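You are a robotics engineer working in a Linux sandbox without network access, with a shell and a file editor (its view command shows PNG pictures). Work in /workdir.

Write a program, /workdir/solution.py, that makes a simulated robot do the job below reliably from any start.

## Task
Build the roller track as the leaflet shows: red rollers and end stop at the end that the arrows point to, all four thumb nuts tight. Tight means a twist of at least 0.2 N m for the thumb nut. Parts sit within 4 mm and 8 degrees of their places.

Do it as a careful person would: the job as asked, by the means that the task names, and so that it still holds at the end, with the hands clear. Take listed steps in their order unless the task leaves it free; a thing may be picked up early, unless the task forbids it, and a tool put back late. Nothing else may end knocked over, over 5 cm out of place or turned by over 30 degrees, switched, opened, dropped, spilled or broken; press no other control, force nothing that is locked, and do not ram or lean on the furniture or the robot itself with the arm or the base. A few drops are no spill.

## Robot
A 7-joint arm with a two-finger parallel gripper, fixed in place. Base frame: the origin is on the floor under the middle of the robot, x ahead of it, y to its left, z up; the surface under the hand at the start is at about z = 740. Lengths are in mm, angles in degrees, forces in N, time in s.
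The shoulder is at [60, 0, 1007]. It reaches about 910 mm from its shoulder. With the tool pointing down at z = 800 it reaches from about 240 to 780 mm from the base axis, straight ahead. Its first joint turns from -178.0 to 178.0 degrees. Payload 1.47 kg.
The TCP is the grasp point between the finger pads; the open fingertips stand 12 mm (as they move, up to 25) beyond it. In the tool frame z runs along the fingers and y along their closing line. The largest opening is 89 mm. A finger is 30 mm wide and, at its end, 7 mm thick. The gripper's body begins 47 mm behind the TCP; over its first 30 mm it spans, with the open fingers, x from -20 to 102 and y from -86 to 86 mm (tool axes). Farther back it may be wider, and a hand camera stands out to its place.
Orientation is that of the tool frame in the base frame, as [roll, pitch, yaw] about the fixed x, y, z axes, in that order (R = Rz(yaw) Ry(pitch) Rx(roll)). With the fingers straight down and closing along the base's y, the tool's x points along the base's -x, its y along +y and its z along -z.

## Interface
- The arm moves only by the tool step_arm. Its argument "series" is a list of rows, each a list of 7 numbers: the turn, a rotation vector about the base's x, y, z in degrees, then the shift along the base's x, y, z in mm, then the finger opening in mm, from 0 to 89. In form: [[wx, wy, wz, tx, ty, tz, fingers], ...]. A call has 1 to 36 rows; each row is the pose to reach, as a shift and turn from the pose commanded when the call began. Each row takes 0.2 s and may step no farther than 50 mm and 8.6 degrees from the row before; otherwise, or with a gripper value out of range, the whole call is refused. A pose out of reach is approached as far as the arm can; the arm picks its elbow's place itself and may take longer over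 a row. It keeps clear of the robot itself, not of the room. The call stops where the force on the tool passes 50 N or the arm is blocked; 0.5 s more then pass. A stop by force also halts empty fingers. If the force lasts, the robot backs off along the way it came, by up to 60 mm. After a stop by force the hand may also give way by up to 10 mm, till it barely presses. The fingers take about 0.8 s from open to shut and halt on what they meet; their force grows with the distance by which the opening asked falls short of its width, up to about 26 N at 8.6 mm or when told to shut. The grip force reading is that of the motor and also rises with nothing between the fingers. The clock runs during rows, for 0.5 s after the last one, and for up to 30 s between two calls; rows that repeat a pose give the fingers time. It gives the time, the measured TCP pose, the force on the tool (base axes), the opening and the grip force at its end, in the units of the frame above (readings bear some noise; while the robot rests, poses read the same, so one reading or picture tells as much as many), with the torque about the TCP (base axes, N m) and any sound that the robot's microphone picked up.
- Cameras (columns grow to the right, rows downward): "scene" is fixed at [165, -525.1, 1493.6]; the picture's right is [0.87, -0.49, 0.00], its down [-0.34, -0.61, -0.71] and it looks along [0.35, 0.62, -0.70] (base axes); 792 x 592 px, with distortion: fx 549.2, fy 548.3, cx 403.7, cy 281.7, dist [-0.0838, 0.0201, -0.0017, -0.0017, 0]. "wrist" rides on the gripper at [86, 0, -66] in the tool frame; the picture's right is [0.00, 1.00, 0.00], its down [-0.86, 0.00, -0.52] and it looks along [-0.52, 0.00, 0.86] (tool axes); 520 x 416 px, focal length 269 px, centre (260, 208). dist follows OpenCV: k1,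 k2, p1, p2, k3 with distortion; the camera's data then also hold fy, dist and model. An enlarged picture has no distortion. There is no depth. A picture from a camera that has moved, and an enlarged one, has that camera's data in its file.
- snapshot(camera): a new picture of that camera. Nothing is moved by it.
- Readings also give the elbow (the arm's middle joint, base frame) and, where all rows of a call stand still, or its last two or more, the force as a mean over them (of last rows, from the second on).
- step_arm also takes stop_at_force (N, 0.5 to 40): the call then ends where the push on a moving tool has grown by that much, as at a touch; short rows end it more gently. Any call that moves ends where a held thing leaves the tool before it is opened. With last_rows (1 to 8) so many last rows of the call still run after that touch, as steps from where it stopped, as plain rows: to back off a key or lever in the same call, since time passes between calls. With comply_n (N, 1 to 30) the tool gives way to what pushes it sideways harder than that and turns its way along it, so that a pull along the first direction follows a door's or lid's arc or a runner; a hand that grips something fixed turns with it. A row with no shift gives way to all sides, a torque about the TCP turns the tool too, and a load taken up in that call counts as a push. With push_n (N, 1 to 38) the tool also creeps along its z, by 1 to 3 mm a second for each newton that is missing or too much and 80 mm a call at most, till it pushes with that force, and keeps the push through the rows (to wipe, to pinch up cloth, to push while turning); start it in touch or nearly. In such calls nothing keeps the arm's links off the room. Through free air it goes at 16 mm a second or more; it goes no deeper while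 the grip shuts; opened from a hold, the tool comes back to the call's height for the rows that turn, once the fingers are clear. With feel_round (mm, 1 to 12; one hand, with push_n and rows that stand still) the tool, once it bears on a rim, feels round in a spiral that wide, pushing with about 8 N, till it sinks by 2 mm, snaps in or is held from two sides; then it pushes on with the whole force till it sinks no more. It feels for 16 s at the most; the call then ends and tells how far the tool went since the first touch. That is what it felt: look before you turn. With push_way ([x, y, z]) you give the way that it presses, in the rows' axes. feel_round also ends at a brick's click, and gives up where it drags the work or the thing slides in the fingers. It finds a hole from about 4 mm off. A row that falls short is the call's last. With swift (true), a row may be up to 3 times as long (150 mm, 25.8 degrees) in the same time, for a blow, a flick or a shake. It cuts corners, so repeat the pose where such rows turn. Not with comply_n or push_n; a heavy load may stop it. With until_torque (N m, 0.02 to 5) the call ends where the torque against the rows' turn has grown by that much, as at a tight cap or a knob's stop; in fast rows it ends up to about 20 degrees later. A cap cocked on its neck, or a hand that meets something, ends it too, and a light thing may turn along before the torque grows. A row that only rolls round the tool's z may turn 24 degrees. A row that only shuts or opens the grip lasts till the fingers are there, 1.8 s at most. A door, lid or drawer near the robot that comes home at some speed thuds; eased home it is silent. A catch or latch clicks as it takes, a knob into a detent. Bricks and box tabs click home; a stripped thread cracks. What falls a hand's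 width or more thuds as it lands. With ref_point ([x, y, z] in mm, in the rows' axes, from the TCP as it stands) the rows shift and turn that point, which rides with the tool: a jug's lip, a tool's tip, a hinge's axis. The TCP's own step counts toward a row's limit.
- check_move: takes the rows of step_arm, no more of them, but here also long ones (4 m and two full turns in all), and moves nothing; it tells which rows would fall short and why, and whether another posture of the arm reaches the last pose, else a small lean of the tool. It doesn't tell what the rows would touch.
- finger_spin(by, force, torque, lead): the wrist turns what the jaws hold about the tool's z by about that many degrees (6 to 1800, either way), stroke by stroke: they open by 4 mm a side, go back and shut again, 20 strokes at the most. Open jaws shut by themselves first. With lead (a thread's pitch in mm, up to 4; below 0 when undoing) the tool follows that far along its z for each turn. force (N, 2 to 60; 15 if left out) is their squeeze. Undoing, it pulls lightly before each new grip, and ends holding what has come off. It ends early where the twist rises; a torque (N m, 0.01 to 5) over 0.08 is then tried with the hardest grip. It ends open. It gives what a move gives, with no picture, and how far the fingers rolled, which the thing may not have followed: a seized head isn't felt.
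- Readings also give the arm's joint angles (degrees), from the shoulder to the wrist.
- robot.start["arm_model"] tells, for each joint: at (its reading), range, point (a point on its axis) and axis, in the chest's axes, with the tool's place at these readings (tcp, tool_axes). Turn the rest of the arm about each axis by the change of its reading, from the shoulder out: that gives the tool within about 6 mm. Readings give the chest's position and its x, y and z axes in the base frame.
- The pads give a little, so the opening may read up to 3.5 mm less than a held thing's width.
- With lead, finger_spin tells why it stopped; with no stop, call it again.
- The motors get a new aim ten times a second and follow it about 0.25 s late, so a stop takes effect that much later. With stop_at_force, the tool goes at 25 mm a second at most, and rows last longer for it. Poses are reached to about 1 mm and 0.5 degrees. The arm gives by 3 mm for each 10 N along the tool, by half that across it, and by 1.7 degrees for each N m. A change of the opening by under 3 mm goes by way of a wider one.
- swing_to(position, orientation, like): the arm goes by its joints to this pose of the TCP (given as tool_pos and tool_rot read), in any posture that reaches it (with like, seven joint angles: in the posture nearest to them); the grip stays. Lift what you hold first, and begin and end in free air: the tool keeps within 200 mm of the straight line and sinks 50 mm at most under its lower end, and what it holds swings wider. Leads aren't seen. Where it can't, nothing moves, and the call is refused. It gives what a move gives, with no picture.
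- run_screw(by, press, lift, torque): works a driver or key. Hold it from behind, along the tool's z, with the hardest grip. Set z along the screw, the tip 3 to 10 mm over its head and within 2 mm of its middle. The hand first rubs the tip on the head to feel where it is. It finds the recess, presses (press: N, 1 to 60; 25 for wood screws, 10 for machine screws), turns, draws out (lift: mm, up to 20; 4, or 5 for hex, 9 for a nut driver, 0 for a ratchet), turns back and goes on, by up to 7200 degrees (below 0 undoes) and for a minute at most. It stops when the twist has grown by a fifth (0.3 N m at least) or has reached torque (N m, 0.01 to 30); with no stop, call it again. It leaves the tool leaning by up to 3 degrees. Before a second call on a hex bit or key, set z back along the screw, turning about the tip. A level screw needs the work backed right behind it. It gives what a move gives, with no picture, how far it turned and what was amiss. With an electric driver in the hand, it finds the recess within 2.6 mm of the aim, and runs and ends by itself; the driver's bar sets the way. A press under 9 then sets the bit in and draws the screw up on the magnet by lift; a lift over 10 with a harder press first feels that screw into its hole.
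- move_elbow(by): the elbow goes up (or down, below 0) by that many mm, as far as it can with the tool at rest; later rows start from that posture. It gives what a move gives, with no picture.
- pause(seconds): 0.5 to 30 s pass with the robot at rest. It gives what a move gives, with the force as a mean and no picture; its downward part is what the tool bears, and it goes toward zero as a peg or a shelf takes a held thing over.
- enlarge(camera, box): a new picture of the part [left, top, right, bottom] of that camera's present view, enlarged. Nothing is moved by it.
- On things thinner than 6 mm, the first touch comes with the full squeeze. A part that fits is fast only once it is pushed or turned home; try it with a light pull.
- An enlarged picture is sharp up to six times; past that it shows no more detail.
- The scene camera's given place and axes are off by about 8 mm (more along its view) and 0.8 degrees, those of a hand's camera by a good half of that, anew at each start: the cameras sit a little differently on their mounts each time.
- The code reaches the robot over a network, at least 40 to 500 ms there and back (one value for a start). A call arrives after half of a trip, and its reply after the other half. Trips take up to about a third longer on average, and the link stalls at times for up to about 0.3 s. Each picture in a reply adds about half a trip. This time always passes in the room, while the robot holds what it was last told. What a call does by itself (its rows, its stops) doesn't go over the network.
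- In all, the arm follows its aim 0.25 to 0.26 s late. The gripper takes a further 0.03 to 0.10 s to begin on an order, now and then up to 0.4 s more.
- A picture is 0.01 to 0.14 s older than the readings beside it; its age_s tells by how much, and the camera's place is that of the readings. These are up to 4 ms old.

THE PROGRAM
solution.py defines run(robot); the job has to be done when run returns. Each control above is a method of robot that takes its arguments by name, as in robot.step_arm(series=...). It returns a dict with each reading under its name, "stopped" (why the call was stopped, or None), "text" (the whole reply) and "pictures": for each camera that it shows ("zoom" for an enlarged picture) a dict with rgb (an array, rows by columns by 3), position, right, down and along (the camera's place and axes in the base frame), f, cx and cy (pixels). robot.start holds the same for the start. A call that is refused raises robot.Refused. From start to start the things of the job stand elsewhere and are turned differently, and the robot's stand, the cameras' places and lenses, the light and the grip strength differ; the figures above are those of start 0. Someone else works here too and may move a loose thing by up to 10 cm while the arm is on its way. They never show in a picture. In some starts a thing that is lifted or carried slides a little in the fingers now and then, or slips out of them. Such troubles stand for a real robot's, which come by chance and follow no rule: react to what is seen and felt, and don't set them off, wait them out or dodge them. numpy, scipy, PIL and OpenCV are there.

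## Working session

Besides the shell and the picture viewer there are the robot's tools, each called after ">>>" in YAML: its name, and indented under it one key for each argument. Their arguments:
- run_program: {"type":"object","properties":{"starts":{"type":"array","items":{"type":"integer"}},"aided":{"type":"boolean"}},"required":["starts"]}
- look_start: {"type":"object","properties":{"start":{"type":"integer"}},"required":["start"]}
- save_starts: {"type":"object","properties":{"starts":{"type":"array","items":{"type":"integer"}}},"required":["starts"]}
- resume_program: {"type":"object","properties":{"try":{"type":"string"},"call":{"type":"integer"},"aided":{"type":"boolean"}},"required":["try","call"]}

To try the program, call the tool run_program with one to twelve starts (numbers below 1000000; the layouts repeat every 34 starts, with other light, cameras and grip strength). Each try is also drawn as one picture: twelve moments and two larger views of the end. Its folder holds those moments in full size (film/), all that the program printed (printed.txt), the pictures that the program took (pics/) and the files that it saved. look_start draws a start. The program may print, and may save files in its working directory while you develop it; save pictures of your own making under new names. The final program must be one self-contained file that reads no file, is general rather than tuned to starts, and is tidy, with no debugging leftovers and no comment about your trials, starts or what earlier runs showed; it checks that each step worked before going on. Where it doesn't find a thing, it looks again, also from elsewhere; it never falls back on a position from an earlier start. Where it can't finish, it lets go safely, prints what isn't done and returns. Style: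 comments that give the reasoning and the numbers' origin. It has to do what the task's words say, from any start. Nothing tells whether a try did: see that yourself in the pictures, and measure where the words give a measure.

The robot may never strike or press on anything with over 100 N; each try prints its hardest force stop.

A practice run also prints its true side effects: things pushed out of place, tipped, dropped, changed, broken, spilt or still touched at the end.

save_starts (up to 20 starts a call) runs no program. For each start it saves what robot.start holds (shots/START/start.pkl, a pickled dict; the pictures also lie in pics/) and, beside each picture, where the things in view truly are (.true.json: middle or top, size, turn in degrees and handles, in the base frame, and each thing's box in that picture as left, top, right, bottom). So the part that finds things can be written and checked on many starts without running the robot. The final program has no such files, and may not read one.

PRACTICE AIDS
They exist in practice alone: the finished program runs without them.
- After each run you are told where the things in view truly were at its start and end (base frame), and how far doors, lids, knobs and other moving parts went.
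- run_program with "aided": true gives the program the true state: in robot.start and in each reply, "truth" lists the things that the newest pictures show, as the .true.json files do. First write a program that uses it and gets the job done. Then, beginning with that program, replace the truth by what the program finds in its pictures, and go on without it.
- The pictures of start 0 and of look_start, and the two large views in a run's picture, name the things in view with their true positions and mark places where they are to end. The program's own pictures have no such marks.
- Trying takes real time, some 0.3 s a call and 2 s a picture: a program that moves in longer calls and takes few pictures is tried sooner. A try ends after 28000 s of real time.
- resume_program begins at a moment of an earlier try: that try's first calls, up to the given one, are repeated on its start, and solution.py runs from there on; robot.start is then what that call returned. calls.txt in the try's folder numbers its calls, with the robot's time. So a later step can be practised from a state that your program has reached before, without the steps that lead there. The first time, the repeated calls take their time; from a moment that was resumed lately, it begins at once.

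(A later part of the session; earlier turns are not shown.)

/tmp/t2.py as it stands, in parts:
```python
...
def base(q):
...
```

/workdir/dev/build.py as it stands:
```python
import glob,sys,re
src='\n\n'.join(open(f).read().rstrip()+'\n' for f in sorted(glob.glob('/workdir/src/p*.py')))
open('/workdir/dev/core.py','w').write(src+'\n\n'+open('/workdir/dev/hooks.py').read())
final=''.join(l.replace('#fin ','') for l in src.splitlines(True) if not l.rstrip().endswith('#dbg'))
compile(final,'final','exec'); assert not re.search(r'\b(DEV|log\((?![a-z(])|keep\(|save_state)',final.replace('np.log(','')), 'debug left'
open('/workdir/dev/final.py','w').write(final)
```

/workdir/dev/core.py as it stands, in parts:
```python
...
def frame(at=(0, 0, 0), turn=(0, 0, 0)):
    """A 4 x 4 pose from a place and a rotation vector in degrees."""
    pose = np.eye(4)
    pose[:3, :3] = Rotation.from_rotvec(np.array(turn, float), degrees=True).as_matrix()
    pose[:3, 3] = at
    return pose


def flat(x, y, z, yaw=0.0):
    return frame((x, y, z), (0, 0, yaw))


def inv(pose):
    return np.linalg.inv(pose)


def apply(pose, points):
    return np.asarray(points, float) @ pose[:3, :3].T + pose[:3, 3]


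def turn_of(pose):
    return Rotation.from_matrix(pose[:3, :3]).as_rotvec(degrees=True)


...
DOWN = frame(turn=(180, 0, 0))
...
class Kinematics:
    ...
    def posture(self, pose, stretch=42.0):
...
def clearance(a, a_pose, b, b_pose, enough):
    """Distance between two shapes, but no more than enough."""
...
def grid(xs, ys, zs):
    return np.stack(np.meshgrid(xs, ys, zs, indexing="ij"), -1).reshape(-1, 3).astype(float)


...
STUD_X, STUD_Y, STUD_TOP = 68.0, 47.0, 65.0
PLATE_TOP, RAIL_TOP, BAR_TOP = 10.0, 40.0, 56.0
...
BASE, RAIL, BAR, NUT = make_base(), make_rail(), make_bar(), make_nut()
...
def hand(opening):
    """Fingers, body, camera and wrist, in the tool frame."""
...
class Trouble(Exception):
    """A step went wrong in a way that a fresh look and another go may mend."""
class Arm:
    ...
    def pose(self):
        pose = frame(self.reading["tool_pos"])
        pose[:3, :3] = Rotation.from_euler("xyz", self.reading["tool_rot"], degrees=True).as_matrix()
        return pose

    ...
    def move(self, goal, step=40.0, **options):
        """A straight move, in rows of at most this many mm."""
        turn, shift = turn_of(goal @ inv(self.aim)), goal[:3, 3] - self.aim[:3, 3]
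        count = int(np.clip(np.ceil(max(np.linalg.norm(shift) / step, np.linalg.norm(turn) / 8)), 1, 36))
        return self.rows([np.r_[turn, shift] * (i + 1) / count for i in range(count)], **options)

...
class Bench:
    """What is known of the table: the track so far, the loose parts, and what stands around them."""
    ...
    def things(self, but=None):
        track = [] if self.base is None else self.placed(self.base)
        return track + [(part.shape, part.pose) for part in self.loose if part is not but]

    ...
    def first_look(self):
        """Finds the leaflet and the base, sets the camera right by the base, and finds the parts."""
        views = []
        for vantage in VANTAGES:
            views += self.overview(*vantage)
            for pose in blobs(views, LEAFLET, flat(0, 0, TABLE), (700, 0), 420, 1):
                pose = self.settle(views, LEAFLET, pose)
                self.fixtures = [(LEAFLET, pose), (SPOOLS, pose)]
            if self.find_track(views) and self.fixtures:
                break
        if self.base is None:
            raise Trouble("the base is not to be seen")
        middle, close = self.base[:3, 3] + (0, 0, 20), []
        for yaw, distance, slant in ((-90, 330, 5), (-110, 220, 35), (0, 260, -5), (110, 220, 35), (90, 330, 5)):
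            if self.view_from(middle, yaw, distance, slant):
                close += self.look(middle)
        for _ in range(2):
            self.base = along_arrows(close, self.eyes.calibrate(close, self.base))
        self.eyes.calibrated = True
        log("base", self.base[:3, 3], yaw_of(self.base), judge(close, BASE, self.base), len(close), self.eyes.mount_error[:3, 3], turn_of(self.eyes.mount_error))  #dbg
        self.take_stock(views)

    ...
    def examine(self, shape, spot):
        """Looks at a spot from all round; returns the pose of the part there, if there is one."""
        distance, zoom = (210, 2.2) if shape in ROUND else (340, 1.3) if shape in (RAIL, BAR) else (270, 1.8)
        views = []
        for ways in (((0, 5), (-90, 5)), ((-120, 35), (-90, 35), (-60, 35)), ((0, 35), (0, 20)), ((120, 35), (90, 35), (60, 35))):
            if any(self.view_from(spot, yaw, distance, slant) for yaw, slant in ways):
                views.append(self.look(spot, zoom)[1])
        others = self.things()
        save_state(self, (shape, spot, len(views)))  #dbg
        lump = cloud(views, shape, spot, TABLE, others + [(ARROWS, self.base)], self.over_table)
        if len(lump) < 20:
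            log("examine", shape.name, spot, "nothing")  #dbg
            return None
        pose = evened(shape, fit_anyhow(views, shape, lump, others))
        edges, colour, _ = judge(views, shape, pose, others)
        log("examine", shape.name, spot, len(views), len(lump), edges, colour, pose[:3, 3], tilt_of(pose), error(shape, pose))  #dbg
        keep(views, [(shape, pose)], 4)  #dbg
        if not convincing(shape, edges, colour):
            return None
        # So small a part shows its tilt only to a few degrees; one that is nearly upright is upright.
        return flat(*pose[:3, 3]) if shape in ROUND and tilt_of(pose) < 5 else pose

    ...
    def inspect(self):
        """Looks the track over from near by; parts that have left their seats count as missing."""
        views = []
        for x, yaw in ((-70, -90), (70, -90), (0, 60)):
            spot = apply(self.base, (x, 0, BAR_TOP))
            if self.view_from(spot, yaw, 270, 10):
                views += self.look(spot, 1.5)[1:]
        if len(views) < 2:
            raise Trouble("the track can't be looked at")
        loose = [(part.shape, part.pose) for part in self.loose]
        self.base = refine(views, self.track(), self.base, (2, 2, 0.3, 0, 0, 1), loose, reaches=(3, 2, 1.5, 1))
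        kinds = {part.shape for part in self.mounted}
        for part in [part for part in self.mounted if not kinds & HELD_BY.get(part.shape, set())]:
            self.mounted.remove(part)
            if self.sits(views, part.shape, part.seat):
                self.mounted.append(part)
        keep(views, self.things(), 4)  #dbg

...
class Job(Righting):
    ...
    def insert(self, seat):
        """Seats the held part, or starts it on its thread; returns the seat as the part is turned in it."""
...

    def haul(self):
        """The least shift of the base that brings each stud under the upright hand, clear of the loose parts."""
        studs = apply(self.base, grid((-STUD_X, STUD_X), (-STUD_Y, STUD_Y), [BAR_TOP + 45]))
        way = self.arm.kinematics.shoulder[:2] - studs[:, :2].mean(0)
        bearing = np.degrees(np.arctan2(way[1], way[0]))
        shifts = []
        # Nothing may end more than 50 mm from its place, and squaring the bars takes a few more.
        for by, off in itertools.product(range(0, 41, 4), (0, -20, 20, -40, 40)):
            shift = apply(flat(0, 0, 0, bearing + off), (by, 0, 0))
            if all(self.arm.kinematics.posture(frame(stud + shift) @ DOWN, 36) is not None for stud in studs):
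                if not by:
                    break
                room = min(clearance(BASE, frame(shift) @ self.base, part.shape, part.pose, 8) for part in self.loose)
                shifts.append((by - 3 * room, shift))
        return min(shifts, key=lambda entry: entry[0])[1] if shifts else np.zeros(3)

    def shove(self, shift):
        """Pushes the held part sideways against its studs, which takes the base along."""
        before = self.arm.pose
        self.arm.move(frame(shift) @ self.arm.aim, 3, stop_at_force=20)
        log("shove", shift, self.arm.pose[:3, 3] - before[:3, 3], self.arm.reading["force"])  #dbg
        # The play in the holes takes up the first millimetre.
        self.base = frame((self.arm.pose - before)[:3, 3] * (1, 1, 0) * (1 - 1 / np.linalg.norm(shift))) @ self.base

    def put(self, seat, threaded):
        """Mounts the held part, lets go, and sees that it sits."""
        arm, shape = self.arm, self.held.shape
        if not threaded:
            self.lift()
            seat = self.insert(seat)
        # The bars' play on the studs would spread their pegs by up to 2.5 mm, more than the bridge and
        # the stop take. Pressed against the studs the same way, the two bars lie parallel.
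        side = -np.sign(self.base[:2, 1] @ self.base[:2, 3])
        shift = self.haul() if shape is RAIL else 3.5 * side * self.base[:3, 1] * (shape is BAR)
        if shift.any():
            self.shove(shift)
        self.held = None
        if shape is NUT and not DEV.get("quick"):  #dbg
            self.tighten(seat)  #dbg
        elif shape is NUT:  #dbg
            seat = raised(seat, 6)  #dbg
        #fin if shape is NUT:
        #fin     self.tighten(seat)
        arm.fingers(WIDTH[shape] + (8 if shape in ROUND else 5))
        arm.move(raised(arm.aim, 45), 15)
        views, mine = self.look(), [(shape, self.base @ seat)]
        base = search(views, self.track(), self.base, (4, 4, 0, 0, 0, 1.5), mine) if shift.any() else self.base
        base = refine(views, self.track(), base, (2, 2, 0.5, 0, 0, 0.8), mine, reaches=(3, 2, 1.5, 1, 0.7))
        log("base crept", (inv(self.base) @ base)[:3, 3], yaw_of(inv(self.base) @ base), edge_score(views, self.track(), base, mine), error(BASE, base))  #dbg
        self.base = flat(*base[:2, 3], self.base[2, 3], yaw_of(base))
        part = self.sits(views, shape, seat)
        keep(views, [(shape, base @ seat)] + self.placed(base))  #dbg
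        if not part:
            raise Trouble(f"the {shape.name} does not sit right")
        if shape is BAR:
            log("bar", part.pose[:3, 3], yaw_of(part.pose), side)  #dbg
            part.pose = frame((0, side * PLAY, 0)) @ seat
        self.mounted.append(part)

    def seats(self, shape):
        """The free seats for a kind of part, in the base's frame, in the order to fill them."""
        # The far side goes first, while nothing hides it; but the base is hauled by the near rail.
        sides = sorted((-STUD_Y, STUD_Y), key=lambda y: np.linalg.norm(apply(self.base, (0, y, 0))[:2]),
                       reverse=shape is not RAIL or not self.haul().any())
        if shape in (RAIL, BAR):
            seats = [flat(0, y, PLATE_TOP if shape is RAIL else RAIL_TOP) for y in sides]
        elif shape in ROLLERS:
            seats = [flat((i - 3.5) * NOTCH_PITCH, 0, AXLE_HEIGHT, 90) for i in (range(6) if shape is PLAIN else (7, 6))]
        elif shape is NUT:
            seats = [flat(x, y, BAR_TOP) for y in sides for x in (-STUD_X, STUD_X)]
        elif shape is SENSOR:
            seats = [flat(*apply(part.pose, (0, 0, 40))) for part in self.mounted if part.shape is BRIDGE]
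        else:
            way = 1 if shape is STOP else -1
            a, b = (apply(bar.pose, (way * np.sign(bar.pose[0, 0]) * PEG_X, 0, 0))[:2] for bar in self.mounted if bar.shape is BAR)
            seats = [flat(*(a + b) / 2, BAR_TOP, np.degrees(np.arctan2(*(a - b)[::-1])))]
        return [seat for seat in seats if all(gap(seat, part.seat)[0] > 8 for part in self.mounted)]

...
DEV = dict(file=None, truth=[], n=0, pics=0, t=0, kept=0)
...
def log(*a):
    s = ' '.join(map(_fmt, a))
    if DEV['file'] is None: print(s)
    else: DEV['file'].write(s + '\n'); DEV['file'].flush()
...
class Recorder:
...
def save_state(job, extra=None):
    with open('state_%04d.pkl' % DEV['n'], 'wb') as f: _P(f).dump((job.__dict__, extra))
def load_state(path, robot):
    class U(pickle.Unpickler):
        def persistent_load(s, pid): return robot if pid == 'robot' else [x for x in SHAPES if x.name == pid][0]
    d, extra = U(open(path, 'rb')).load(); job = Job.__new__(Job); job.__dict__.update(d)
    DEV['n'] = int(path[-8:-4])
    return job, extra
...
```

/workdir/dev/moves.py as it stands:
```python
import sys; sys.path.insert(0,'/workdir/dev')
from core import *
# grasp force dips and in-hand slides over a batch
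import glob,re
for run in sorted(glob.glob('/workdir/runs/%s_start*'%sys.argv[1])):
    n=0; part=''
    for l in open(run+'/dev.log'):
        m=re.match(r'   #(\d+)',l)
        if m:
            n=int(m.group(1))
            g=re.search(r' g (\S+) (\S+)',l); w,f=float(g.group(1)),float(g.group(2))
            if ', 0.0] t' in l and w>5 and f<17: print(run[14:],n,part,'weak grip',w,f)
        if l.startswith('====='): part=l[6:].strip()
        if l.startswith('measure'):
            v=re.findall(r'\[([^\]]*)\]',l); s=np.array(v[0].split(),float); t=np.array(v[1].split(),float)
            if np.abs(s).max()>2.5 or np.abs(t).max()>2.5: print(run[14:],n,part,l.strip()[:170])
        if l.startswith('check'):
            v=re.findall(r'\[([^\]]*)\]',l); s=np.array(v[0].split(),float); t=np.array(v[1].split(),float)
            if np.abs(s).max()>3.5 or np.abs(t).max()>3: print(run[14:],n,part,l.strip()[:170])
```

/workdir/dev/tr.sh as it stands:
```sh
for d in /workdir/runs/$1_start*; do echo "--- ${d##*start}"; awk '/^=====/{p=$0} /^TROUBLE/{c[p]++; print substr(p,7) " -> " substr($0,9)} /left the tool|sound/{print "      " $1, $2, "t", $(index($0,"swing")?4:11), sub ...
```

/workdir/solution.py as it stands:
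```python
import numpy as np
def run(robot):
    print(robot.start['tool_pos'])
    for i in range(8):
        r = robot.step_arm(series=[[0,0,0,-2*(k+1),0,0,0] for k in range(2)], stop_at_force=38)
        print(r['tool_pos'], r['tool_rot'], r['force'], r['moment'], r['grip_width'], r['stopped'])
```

```bash
cd /workdir; for r in 012 013 020; do bash dev/tr.sh $r 6; done 2>/dev/null | cut -c1-150; python3 dev/moves.py 013 | head -30
```

```text
--- 1
--- 10
0 notched rail 21 -> the notched rail is not where it was
      #50 step_ t 107.80  g 0.00 20.30 stopped in row 8: the held thing left the tool; the commanded pose is now th
0 notched rail 36 -> the notched rail has slipped out
0 notched rail 65 -> the notched rail does not go in
0 notched rail 119 -> the notched rail does not go in
--- 11
--- 13
9 plain roller 182 -> the plain roller can't be seated as it is held
12 thumb nut 266 -> met something over the seat
--- 14
--- 2
      #48 swing t 104.50  g 0.00 22.80 stopped: the held thing left the tool; the commanded pose is now the measure
1 notched rail 38 -> stopped on the way
      #321 swing t 612.90  g 0.00 21.70 stopped: the held thing left the tool; the commanded pose is now the measure
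14 thumb nut 299 -> stopped on the way
14 thumb nut 332 -> met something over the seat
14 thumb nut 357 -> met something over the seat
--- 4
0 notched rail 21 -> no grasp on the notched rail
12 thumb nut 246 -> the thumb nut does not go in
      #356 step_ t 631.80  g 0.00 22.60 stopped in row 1: the held thing left the tool; the commanded pose is now th
12 thumb nut 322 -> stopped on the way up
12 thumb nut 367 -> met something over the seat
12 thumb nut 392 -> met something over the seat
--- 5
13 thumb nut 259 -> the thumb nut does not go in
17 tray sensor 420 -> the tray sensor does not go in
--- 6
--- 7
      #287 swing t 414.60  g 0.10 16.30 stopped: the held thing left the tool; the commanded pose is now the measure
12 thumb nut 263 -> stopped on the way
12 thumb nut 298 -> met something over the seat
12 thumb nut 323 -> met something over the seat
12 thumb nut 348 -> met something over the seat
--- 8
11 guide bar 220 -> the guide bar is not where it was
--- 9
2 plain roller 56 -> the plain roller is not where it was
3 plain roller 89 -> the plain roller is not where it was
6 red roller 158 -> the red roller is not where it was
      #270 swing t 491.30  g 0.00 18.20 stopped: the held thing left the tool; the commanded pose is now the measure
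11 guide bar 261 -> stopped on the way
11 guide bar 282 -> the guide bar does not go in
--- 34
--- 36
17 tray sensor 445 -> the tray sensor does not go in
17 tray sensor 499 -> the tray sensor does not go in
17 tray sensor 553 -> the tray sensor does not go in
17 tray sensor 607 -> the tray sensor does not go in
--- 37
--- 38
16 sensor bridge 411 -> the sensor bridge does not go in
--- 41
--- 44
17 tray sensor 459 -> no part found
17 tray sensor 459 -> no part found
17 tray sensor 459 -> no part found
17 tray sensor 459 -> no part found
--- 47
--- 49
15 thumb nut 367 -> no grasp on the thumb nut
15 thumb nut 378 -> no grasp on the thumb nut
--- 50
      #245 swing t 351.90  g 0.00 21.10 stopped: the held thing left the tool; the commanded pose is now the measure
12 thumb nut 236 -> stopped on the way
13 thumb nut 300 -> the thumb nut is not where it was
      #324 swing t 513.90  g 0.00 22.90 stopped: the held thing left the tool; the commanded pose is now the measure
13 thumb nut 315 -> stopped on the way
14 thumb nut 379 -> no part found
--- 51
      #210 swing t 314.50  g 0.00 22.40 heard: thud stopped: the held thing left the tool; the commanded pose is now
10 guide bar 200 -> stopped on the way
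18 end stop 472 -> the end stop does not go in
18 end stop 526 -> the end stop does not go in
18 end stop 580 -> the end stop does not go in
--- 52
17 tray sensor 444 -> the tray sensor does not go in
--- 53
15 thumb nut 367 -> no grasp on the thumb nut
15 thumb nut 378 -> no grasp on the thumb nut
15 thumb nut 387 -> no grasp on the thumb nut
15 thumb nut 396 -> no grasp on the thumb nut
--- 12
--- 38
013_start36 454 17 tray sensor 445 measure (0.69 0.39 1.00) slid [-0.66  0.15 -0.96] [-0.   -2.77 -0.  ] base 0.80 [-0.25  0.33 -0.57] 0.02 err [ -1.3   0.5  -1.  -15.2]
013_start38 94 4 red roller 92 check red roller 0.56 1.00 1.00 moved [-3.85 -1.81  0.18] [ 0.   -0.    0.21] err [-0.9 -0.7  0.4  0. ]
013_start44 136 5 plain roller 134 check plain roller 0.49 1.00 1.00 moved [-0.49  2.49  0.09] [ 0.   -0.    5.84] err [ 0.9 -0.5  0.  -0.3]
013_start49 48 1 notched rail 38 measure (0.77 1.00 0.77) slid [-0.91  0.33 -2.77] [-0.06  0.12  0.15] base 0.71 [0.24 0.53 0.13] 0.05 err [-0.4 -0.2  0.2  0.5]
013_start51 464 17 tray sensor 455 measure (0.67 0.61 1.00) slid [-0.54 -0.03 -1.96] [-0.   -3.82 -0.  ] base 0.81 [-0.28 -0.14 -0.53] 0.04 err [-1.4  0.5 -1.9 24.6]
013_start51 479 18 end stop 472 weak grip 24.1 15.5
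013_start51 481 18 end stop 472 measure (0.82 0.37 1.00) slid [ 0.42 -0.01 -6.29] [-0.   -1.42  0.25] base 0.81 [ 0.37  0.14 -0.45] -0.11 err [-1.   0.3 -1.9 -0.2]
013_start52 464 17 tray sensor 444 measure (0.68 0.33 1.00) slid [-0.41 -0.01 -0.97] [ 0.   -2.69  0.  ] base 0.81 [ 0.14 -0.13 -0.27] 0.01 err [ -0.8  -0.   -1.3 -14.3]
```

```bash
cd /workdir; cat dev/sol_drop.py dev/ev.py dev/exam.py dev/pics.py dev/sheet.py dev/moves.py
```

```text
import sys
sys.path.insert(0, '/workdir/dev')
from core import *
import traceback
Job.seats = lambda self, shape: [flat(0, 0, 60)]
def run(robot):
    job = Job(Recorder(robot))
    job.first_look()
    rng = np.random.default_rng(int(abs(job.base[1, 3]) * 10))
    for shape, roll, pitch in ((STOP, 75, 0), (BRIDGE, 60, 0), (SENSOR, 0, -50), (NUT, 0, -60), (BAR, 65, 0), (RAIL, 55, 0), (PLAIN, 0, 5)):
        try:
            part = min((p for p in job.loose if p.shape is shape), key=lambda p: np.linalg.norm(p.pose[:2, 3]))
            log('=====', 0, shape.name, DEV['n'])
            spot, yaw = part.pose[:2, 3], yaw_of(part.pose)
            if shape is PLAIN: spot = job.base[:2, 3] + (-140, -60)
            arm = job.arm
            job.pick(part, flat(0, 0, 60)); job.lift()
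            for sign in (1, -1):
                pose = flat(*spot, 0) @ frame(turn=turn_of(arm.aim)) @ frame(turn=(sign * roll, sign * pitch, 0))
                pose = raised(pose, TABLE + 55 - job.lowest(pose))
                if job.room(pose, 40, job.held) > 10 and arm.kinematics.posture(pose) is not None: break
            job.travel(pose); arm.move(pose, 15, stop_at_force=5)
            log('DROP', shape.name, DEV['n'])
            arm.fingers(job.width + 25); arm.move(arm.aim @ frame((0, 0, -40)), 30)
            job.held = None
            job.recover()
            for _ in range(3):
                part = job.loose[-1]
                if part.shape is not shape or tilt_of(part.pose) < 5: break
                log('=====', 1, shape.name, DEV['n']); save_state(job)
                job.lay_out(part, 1.5)
        except Trouble as e:
            log('TROUBLE', e); job.recover()
import sys,re
run,a,b=sys.argv[1],int(sys.argv[2]),int(sys.argv[3])
n=0
for l in open('/workdir/runs/%s/dev.log'%run):
    m=re.match(r'   #(\d+)',l)
    if m: n=int(m.group(1))
    if a<=n<=b and ('cand' not in l or '-c' in sys.argv): print(l.rstrip().replace('; the commanded pose is now the measured one','').replace(', ',' ')[:230])
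import sys; sys.path.insert(0,'/workdir/dev')
from core import *
import core, glob
def cases(run, only=None):
    c=calls('/workdir/runs/'+run)
    for f in sorted(glob.glob('/workdir/runs/%s/state_*.pkl'%run)):
        n=int(f[-8:-4])
        if only and n not in only: continue
        job,extra=load_state(f,None)
        if extra is None: continue
        shape,spot,k=extra[:3]
        idx=[i for i in range(n+1) if c[i][0]=='enlarge'][-k:]
        views=[View(c[i][2]['pictures']['zoom'],88.7,job.eyes) for i in idx]
        DEV['truth']=sum([c[i-1][2].get('truth') or [] for i in idx],[])
        yield n,job,shape,spot,views
def tile(views,things,text,lump=None):
    ims=[]
    for v in views[:4]:
        im=draw(v,things,1.0)
        ims.append(cv2.resize(im,(390,312),interpolation=cv2.INTER_AREA))
    ims+=[ims[0]*0]*(4-len(ims)); im=np.hstack(ims); cv2.putText(im,text,(5,18),0,.55,(255,0,0),2); return im
if __name__=='__main__':
    rows=[]
    for a in sys.argv[1:]:
        run,*ns=a.split(':')
        for n,job,shape,spot,views in cases(run,[int(x) for x in ns]):
            t=time.time(); others=job.things()
            lump=cloud(views,shape,spot,TABLE,others+[(ARROWS,job.base)],job.over_table)
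            if len(lump)<20: print(run,n,shape.name,'nothing'); rows.append(tile(views,[],'%s:%d'%(run,n))); continue
            pose=evened(shape,fit_anyhow(views,shape,lump,others))
            log(run,n,shape.name,len(lump),judge(views,shape,pose,others),pose[:3,3],'tilt',tilt_of(pose),error(shape,pose),'%.1fs'%(time.time()-t))
            rows.append(tile(views,[(shape,pose)],'%s:%d'%(run,n)))
    cv2.imwrite('/tmp/z.png',np.vstack(rows[:5])[...,::-1])
import sys; sys.path.insert(0,'/workdir/dev')
from core import *
# usage: pics.py out run:n run:n ...
ims=[]; cache={}
for a in sys.argv[1:]:
    run,n=a.split(':')
    if run not in cache: cache={run:calls('/workdir/runs/'+run)}
    c=cache[run]; n=int(n)
    while not c[n][2].get('pictures'): n+=1
    p=list(c[n][2]['pictures'].values())[-1]
    im=cv2.resize(np.array(p['rgb']),(520,416)); cv2.putText(im,'%s:%d'%(run,n),(5,18),0,.55,(255,0,0),2); ims.append(im)
w=min(3,len(ims))
while len(ims)%w: ims.append(np.zeros_like(ims[0]))
cv2.imwrite('/tmp/z.png',np.vstack([np.hstack(ims[i:i+w]) for i in range(0,len(ims),w)])[...,::-1])
import sys,glob,cv2,numpy as np
d=sys.argv[1]; ns=list(map(int,sys.argv[2:]))
fs=sorted(glob.glob(d+'/fit/*.jpg'))
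if len(ns)==2 and ns[1]<0: fs=[f for f in fs if int(f[-8:-4])>=ns[0]][:-ns[1]]
elif ns: fs=[f for f in fs if int(f[-8:-4]) in ns]
ims=[cv2.imread(f) for f in fs[:12]]
cols=3 if len(ims)>4 else 2
if len(ims)>6: ims=[cv2.resize(i,(500,400),interpolation=cv2.INTER_AREA) for i in ims]; cols=4
elif len(ims)>4: ims=[cv2.resize(i,(650,520),interpolation=cv2.INTER_AREA) for i in ims]
while len(ims)%cols: ims.append(ims[0]*0)
cv2.imwrite('/tmp/z.png',np.vstack([np.hstack(ims[i:i+cols]) for i in range(0,len(ims),cols)]))
import sys; sys.path.insert(0,'/workdir/dev')
from core import *
# grasp force dips and in-hand slides over a batch
import glob,re
for run in sorted(glob.glob('/workdir/runs/%s_start*'%sys.argv[1])):
    n=0; part=''
    for l in open(run+'/dev.log'):
        m=re.match(r'   #(\d+)',l)
        if m:
            n=int(m.group(1))
            g=re.search(r' g (\S+) (\S+)',l); w,f=float(g.group(1)),float(g.group(2))
            if ', 0.0] t' in l and w>5 and f<17: print(run[14:],n,part,'weak grip',w,f)
        if l.startswith('====='): part=l[6:].strip()
        if l.startswith('measure'):
            v=re.findall(r'\[([^\]]*)\]',l); s=np.array(v[0].split(),float); t=np.array(v[1].split(),float)
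            if np.abs(s).max()>2.5 or np.abs(t).max()>2.5: print(run[14:],n,part,l.strip()[:170])
        if l.startswith('check'):
            v=re.findall(r'\[([^\]]*)\]',l); s=np.array(v[0].split(),float); t=np.array(v[1].split(),float)
            if np.abs(s).max()>3.5 or np.abs(t).max()>3: print(run[14:],n,part,l.strip()[:170])
```

```bash
cd /workdir; python3 - <<'E'
import re
p='src/p7_job.py'; s=open(p).read()
a=s.index("    def haul(self):"); b=s.index("    def put(self, seat, threaded):")
s=s[:a]+'''    def studs_in_reach(self, shift, stretch):
        studs = apply(self.base, grid((-STUD_X, STUD_X), (-STUD_Y, STUD_Y), [BAR_TOP + 45])) + shift
        return all(self.arm.kinematics.posture(frame(stud) @ DOWN, stretch) is not None for stud in studs)

    def haul(self):
        """Draws the base nearer by the held rail, till each stud is under the upright hand."""
        arm = self.arm
        toward = arm.kinematics.shoulder[:2] - self.base[:2, 3]
        bearing = np.degrees(np.arctan2(toward[1], toward[0]))
        options = []
        # Nothing may end more than 50 mm from its place.
        for by, off in itertools.product(range(4, 41, 4), (0, -20, 20, -40, 40)):
            way = flat(0, 0, 0, bearing + off)[:3, 0]
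            room = min(clearance(BASE, frame(by * way) @ self.base, part.shape, part.pose, 8) for part in self.loose)
            options.append((by - 3 * room + 100 * (not self.studs_in_reach(by * way, 42)) + abs(off) / 20, by, way))
        _, by, way = min(options, key=lambda option: option[0])
        aim, start, gone = arm.aim, arm.pose[:3, 3], 0
        # The base slides at about 20 N, under which the arm gives by 12 mm; so the way gone is measured.
        # The play in the holes and the hand's tilt take up 2 mm of it.
        for _ in range(14):
            if gone > by - 1 or not arm.move(frame(min(by - gone, 6) * way) @ arm.aim, 2, stop_at_force=30):
                break
            gone = max(0, (arm.pose[:3, 3] - start) @ way - 2)
        arm.move(frame(gone * way) @ aim, 3)
        log("haul", by, way, gone, arm.pose[:3, 3] - start, arm.reading["force"])  #dbg
        self.base = frame(gone * way) @ self.base

'''+s[b:]
s=s.replace('''        shift = self.haul() if shape is RAIL else 3.5 * side * self.base[:3, 1] * (shape is BAR)
        if shift.any():
            self.shove(shift)
''','''        if shape is BAR:
            arm.move(frame(3.5 * side * self.base[:3, 1]) @ arm.aim, 3, stop_at_force=15)
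            log("shove", arm.reading["force"])  #dbg
        hauled = shape is RAIL and not self.studs_in_reach(0, 37)
        if hauled:
            self.haul()
''')
s=s.replace("mine) if shift.any() else self.base","mine) if hauled else self.base")
s=s.replace("reverse=shape is not RAIL or not self.haul().any())","reverse=self.studs_in_reach(0, 37))")
open(p,'w').write(s)
p='src/p5_bench.py'; s=open(p).read()
s=s.replace('''        others = self.things()
        save_state(self, (shape, spot, len(views)))  #dbg
''','''        if len(views) < 2:
            return None
        others = self.things()
        save_state(self, (shape, spot, len(views)))  #dbg
''')
s=s.replace('''        for _ in range(2):
            self.base = along_arrows''','''        if len(close) < 4:
            raise Trouble("the base can't be looked at from near by")
        for _ in range(2):
            self.base = along_arrows''')
open(p,'w').write(s)
E
cat > dev/sol_slip.py <<'E'
import sys
sys.path.insert(0, '/workdir/dev')
import core, traceback, zlib
from core import *
DEV['quick'] = True
_init, _swing = Bench.__init__, Arm.swing
def init(self, robot):
    _init(self, robot); DEV['job'] = self
def swing(self, start, joints, goal):
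    job = DEV['job']; plan = DEV['plan']; k = len(job.mounted)
    if not job.held or k not in plan or sys._getframe(2).f_code.co_name != 'offer':
        return _swing(self, start, joints, goal)
    f, tilt = plan.pop(k)
    poses = self.kinematics.way(start, joints, 3.5)
    n = max(1, int(round(f * (len(poses) - 1))))
    if n > 12: self.swing_ok = _swing(self, start, start + (joints - start) * (n - 4) / (len(poses) - 1), poses[n - 4]); poses = poses[n - 4:]; n = 4
    seq = poses[1:n + 1] + (poses[n + 1:] + [poses[-1]] * 3)[:3]
    rows = [np.r_[turn_of(p @ inv(self.aim)), p[:3, 3] - self.aim[:3, 3]] for p in seq]
    log('INJECT', job.held.shape.name, f, poses[n][:3, 3], 'in base', apply(inv(job.base), poses[n][:3, 3]), DEV['n'])
    w = float(job.width + 5)
    self.reading = self.robot.step_arm(series=np.c_[rows, [0] * (n - 1) + [w] * 4].tolist(), swift=True)
    self.aim = self.pose
    self.rows([np.zeros(6)], [0]); self.aim = self.pose
    return False
Bench.__init__, Arm.swing = init, swing
def run(robot):
    rng = np.random.default_rng(zlib.crc32(np.asarray(robot.start['pictures']['scene']['rgb'])[::50, ::50].tobytes()))
    ks = [rng.choice([0, 1, 10, 11, 10, 11]), rng.integers(2, 10), rng.integers(12, 16), rng.integers(16, 19)]
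    DEV['plan'] = {int(k): (rng.uniform(0.25, 1.0), 0) for k in ks}
    rec = Recorder(robot); log('plan', DEV['plan'])
    try:
        core.run(rec)
    except Exception as e:
        log(traceback.format_exc()); print('crashed', traceback.format_exc()[-600:])
E
python3 dev/build.py && cp dev/sol_slip.py solution.py && python3 - <<'E'
import sys; sys.path.insert(0,'/workdir/dev')
from core import *
job,_=load_state('/workdir/runs/020_start12/state_0021.pkl',None)
print(job.studs_in_reach(0,37), [job.studs_in_reach(np.array([-b,0,0]),42) for b in range(0,40,4)], job.seats(RAIL)[0][:3,3])
E
```

```text
False [False, False, False, False, False, False, True, True, True, True] [  0. -47.  10.]
```

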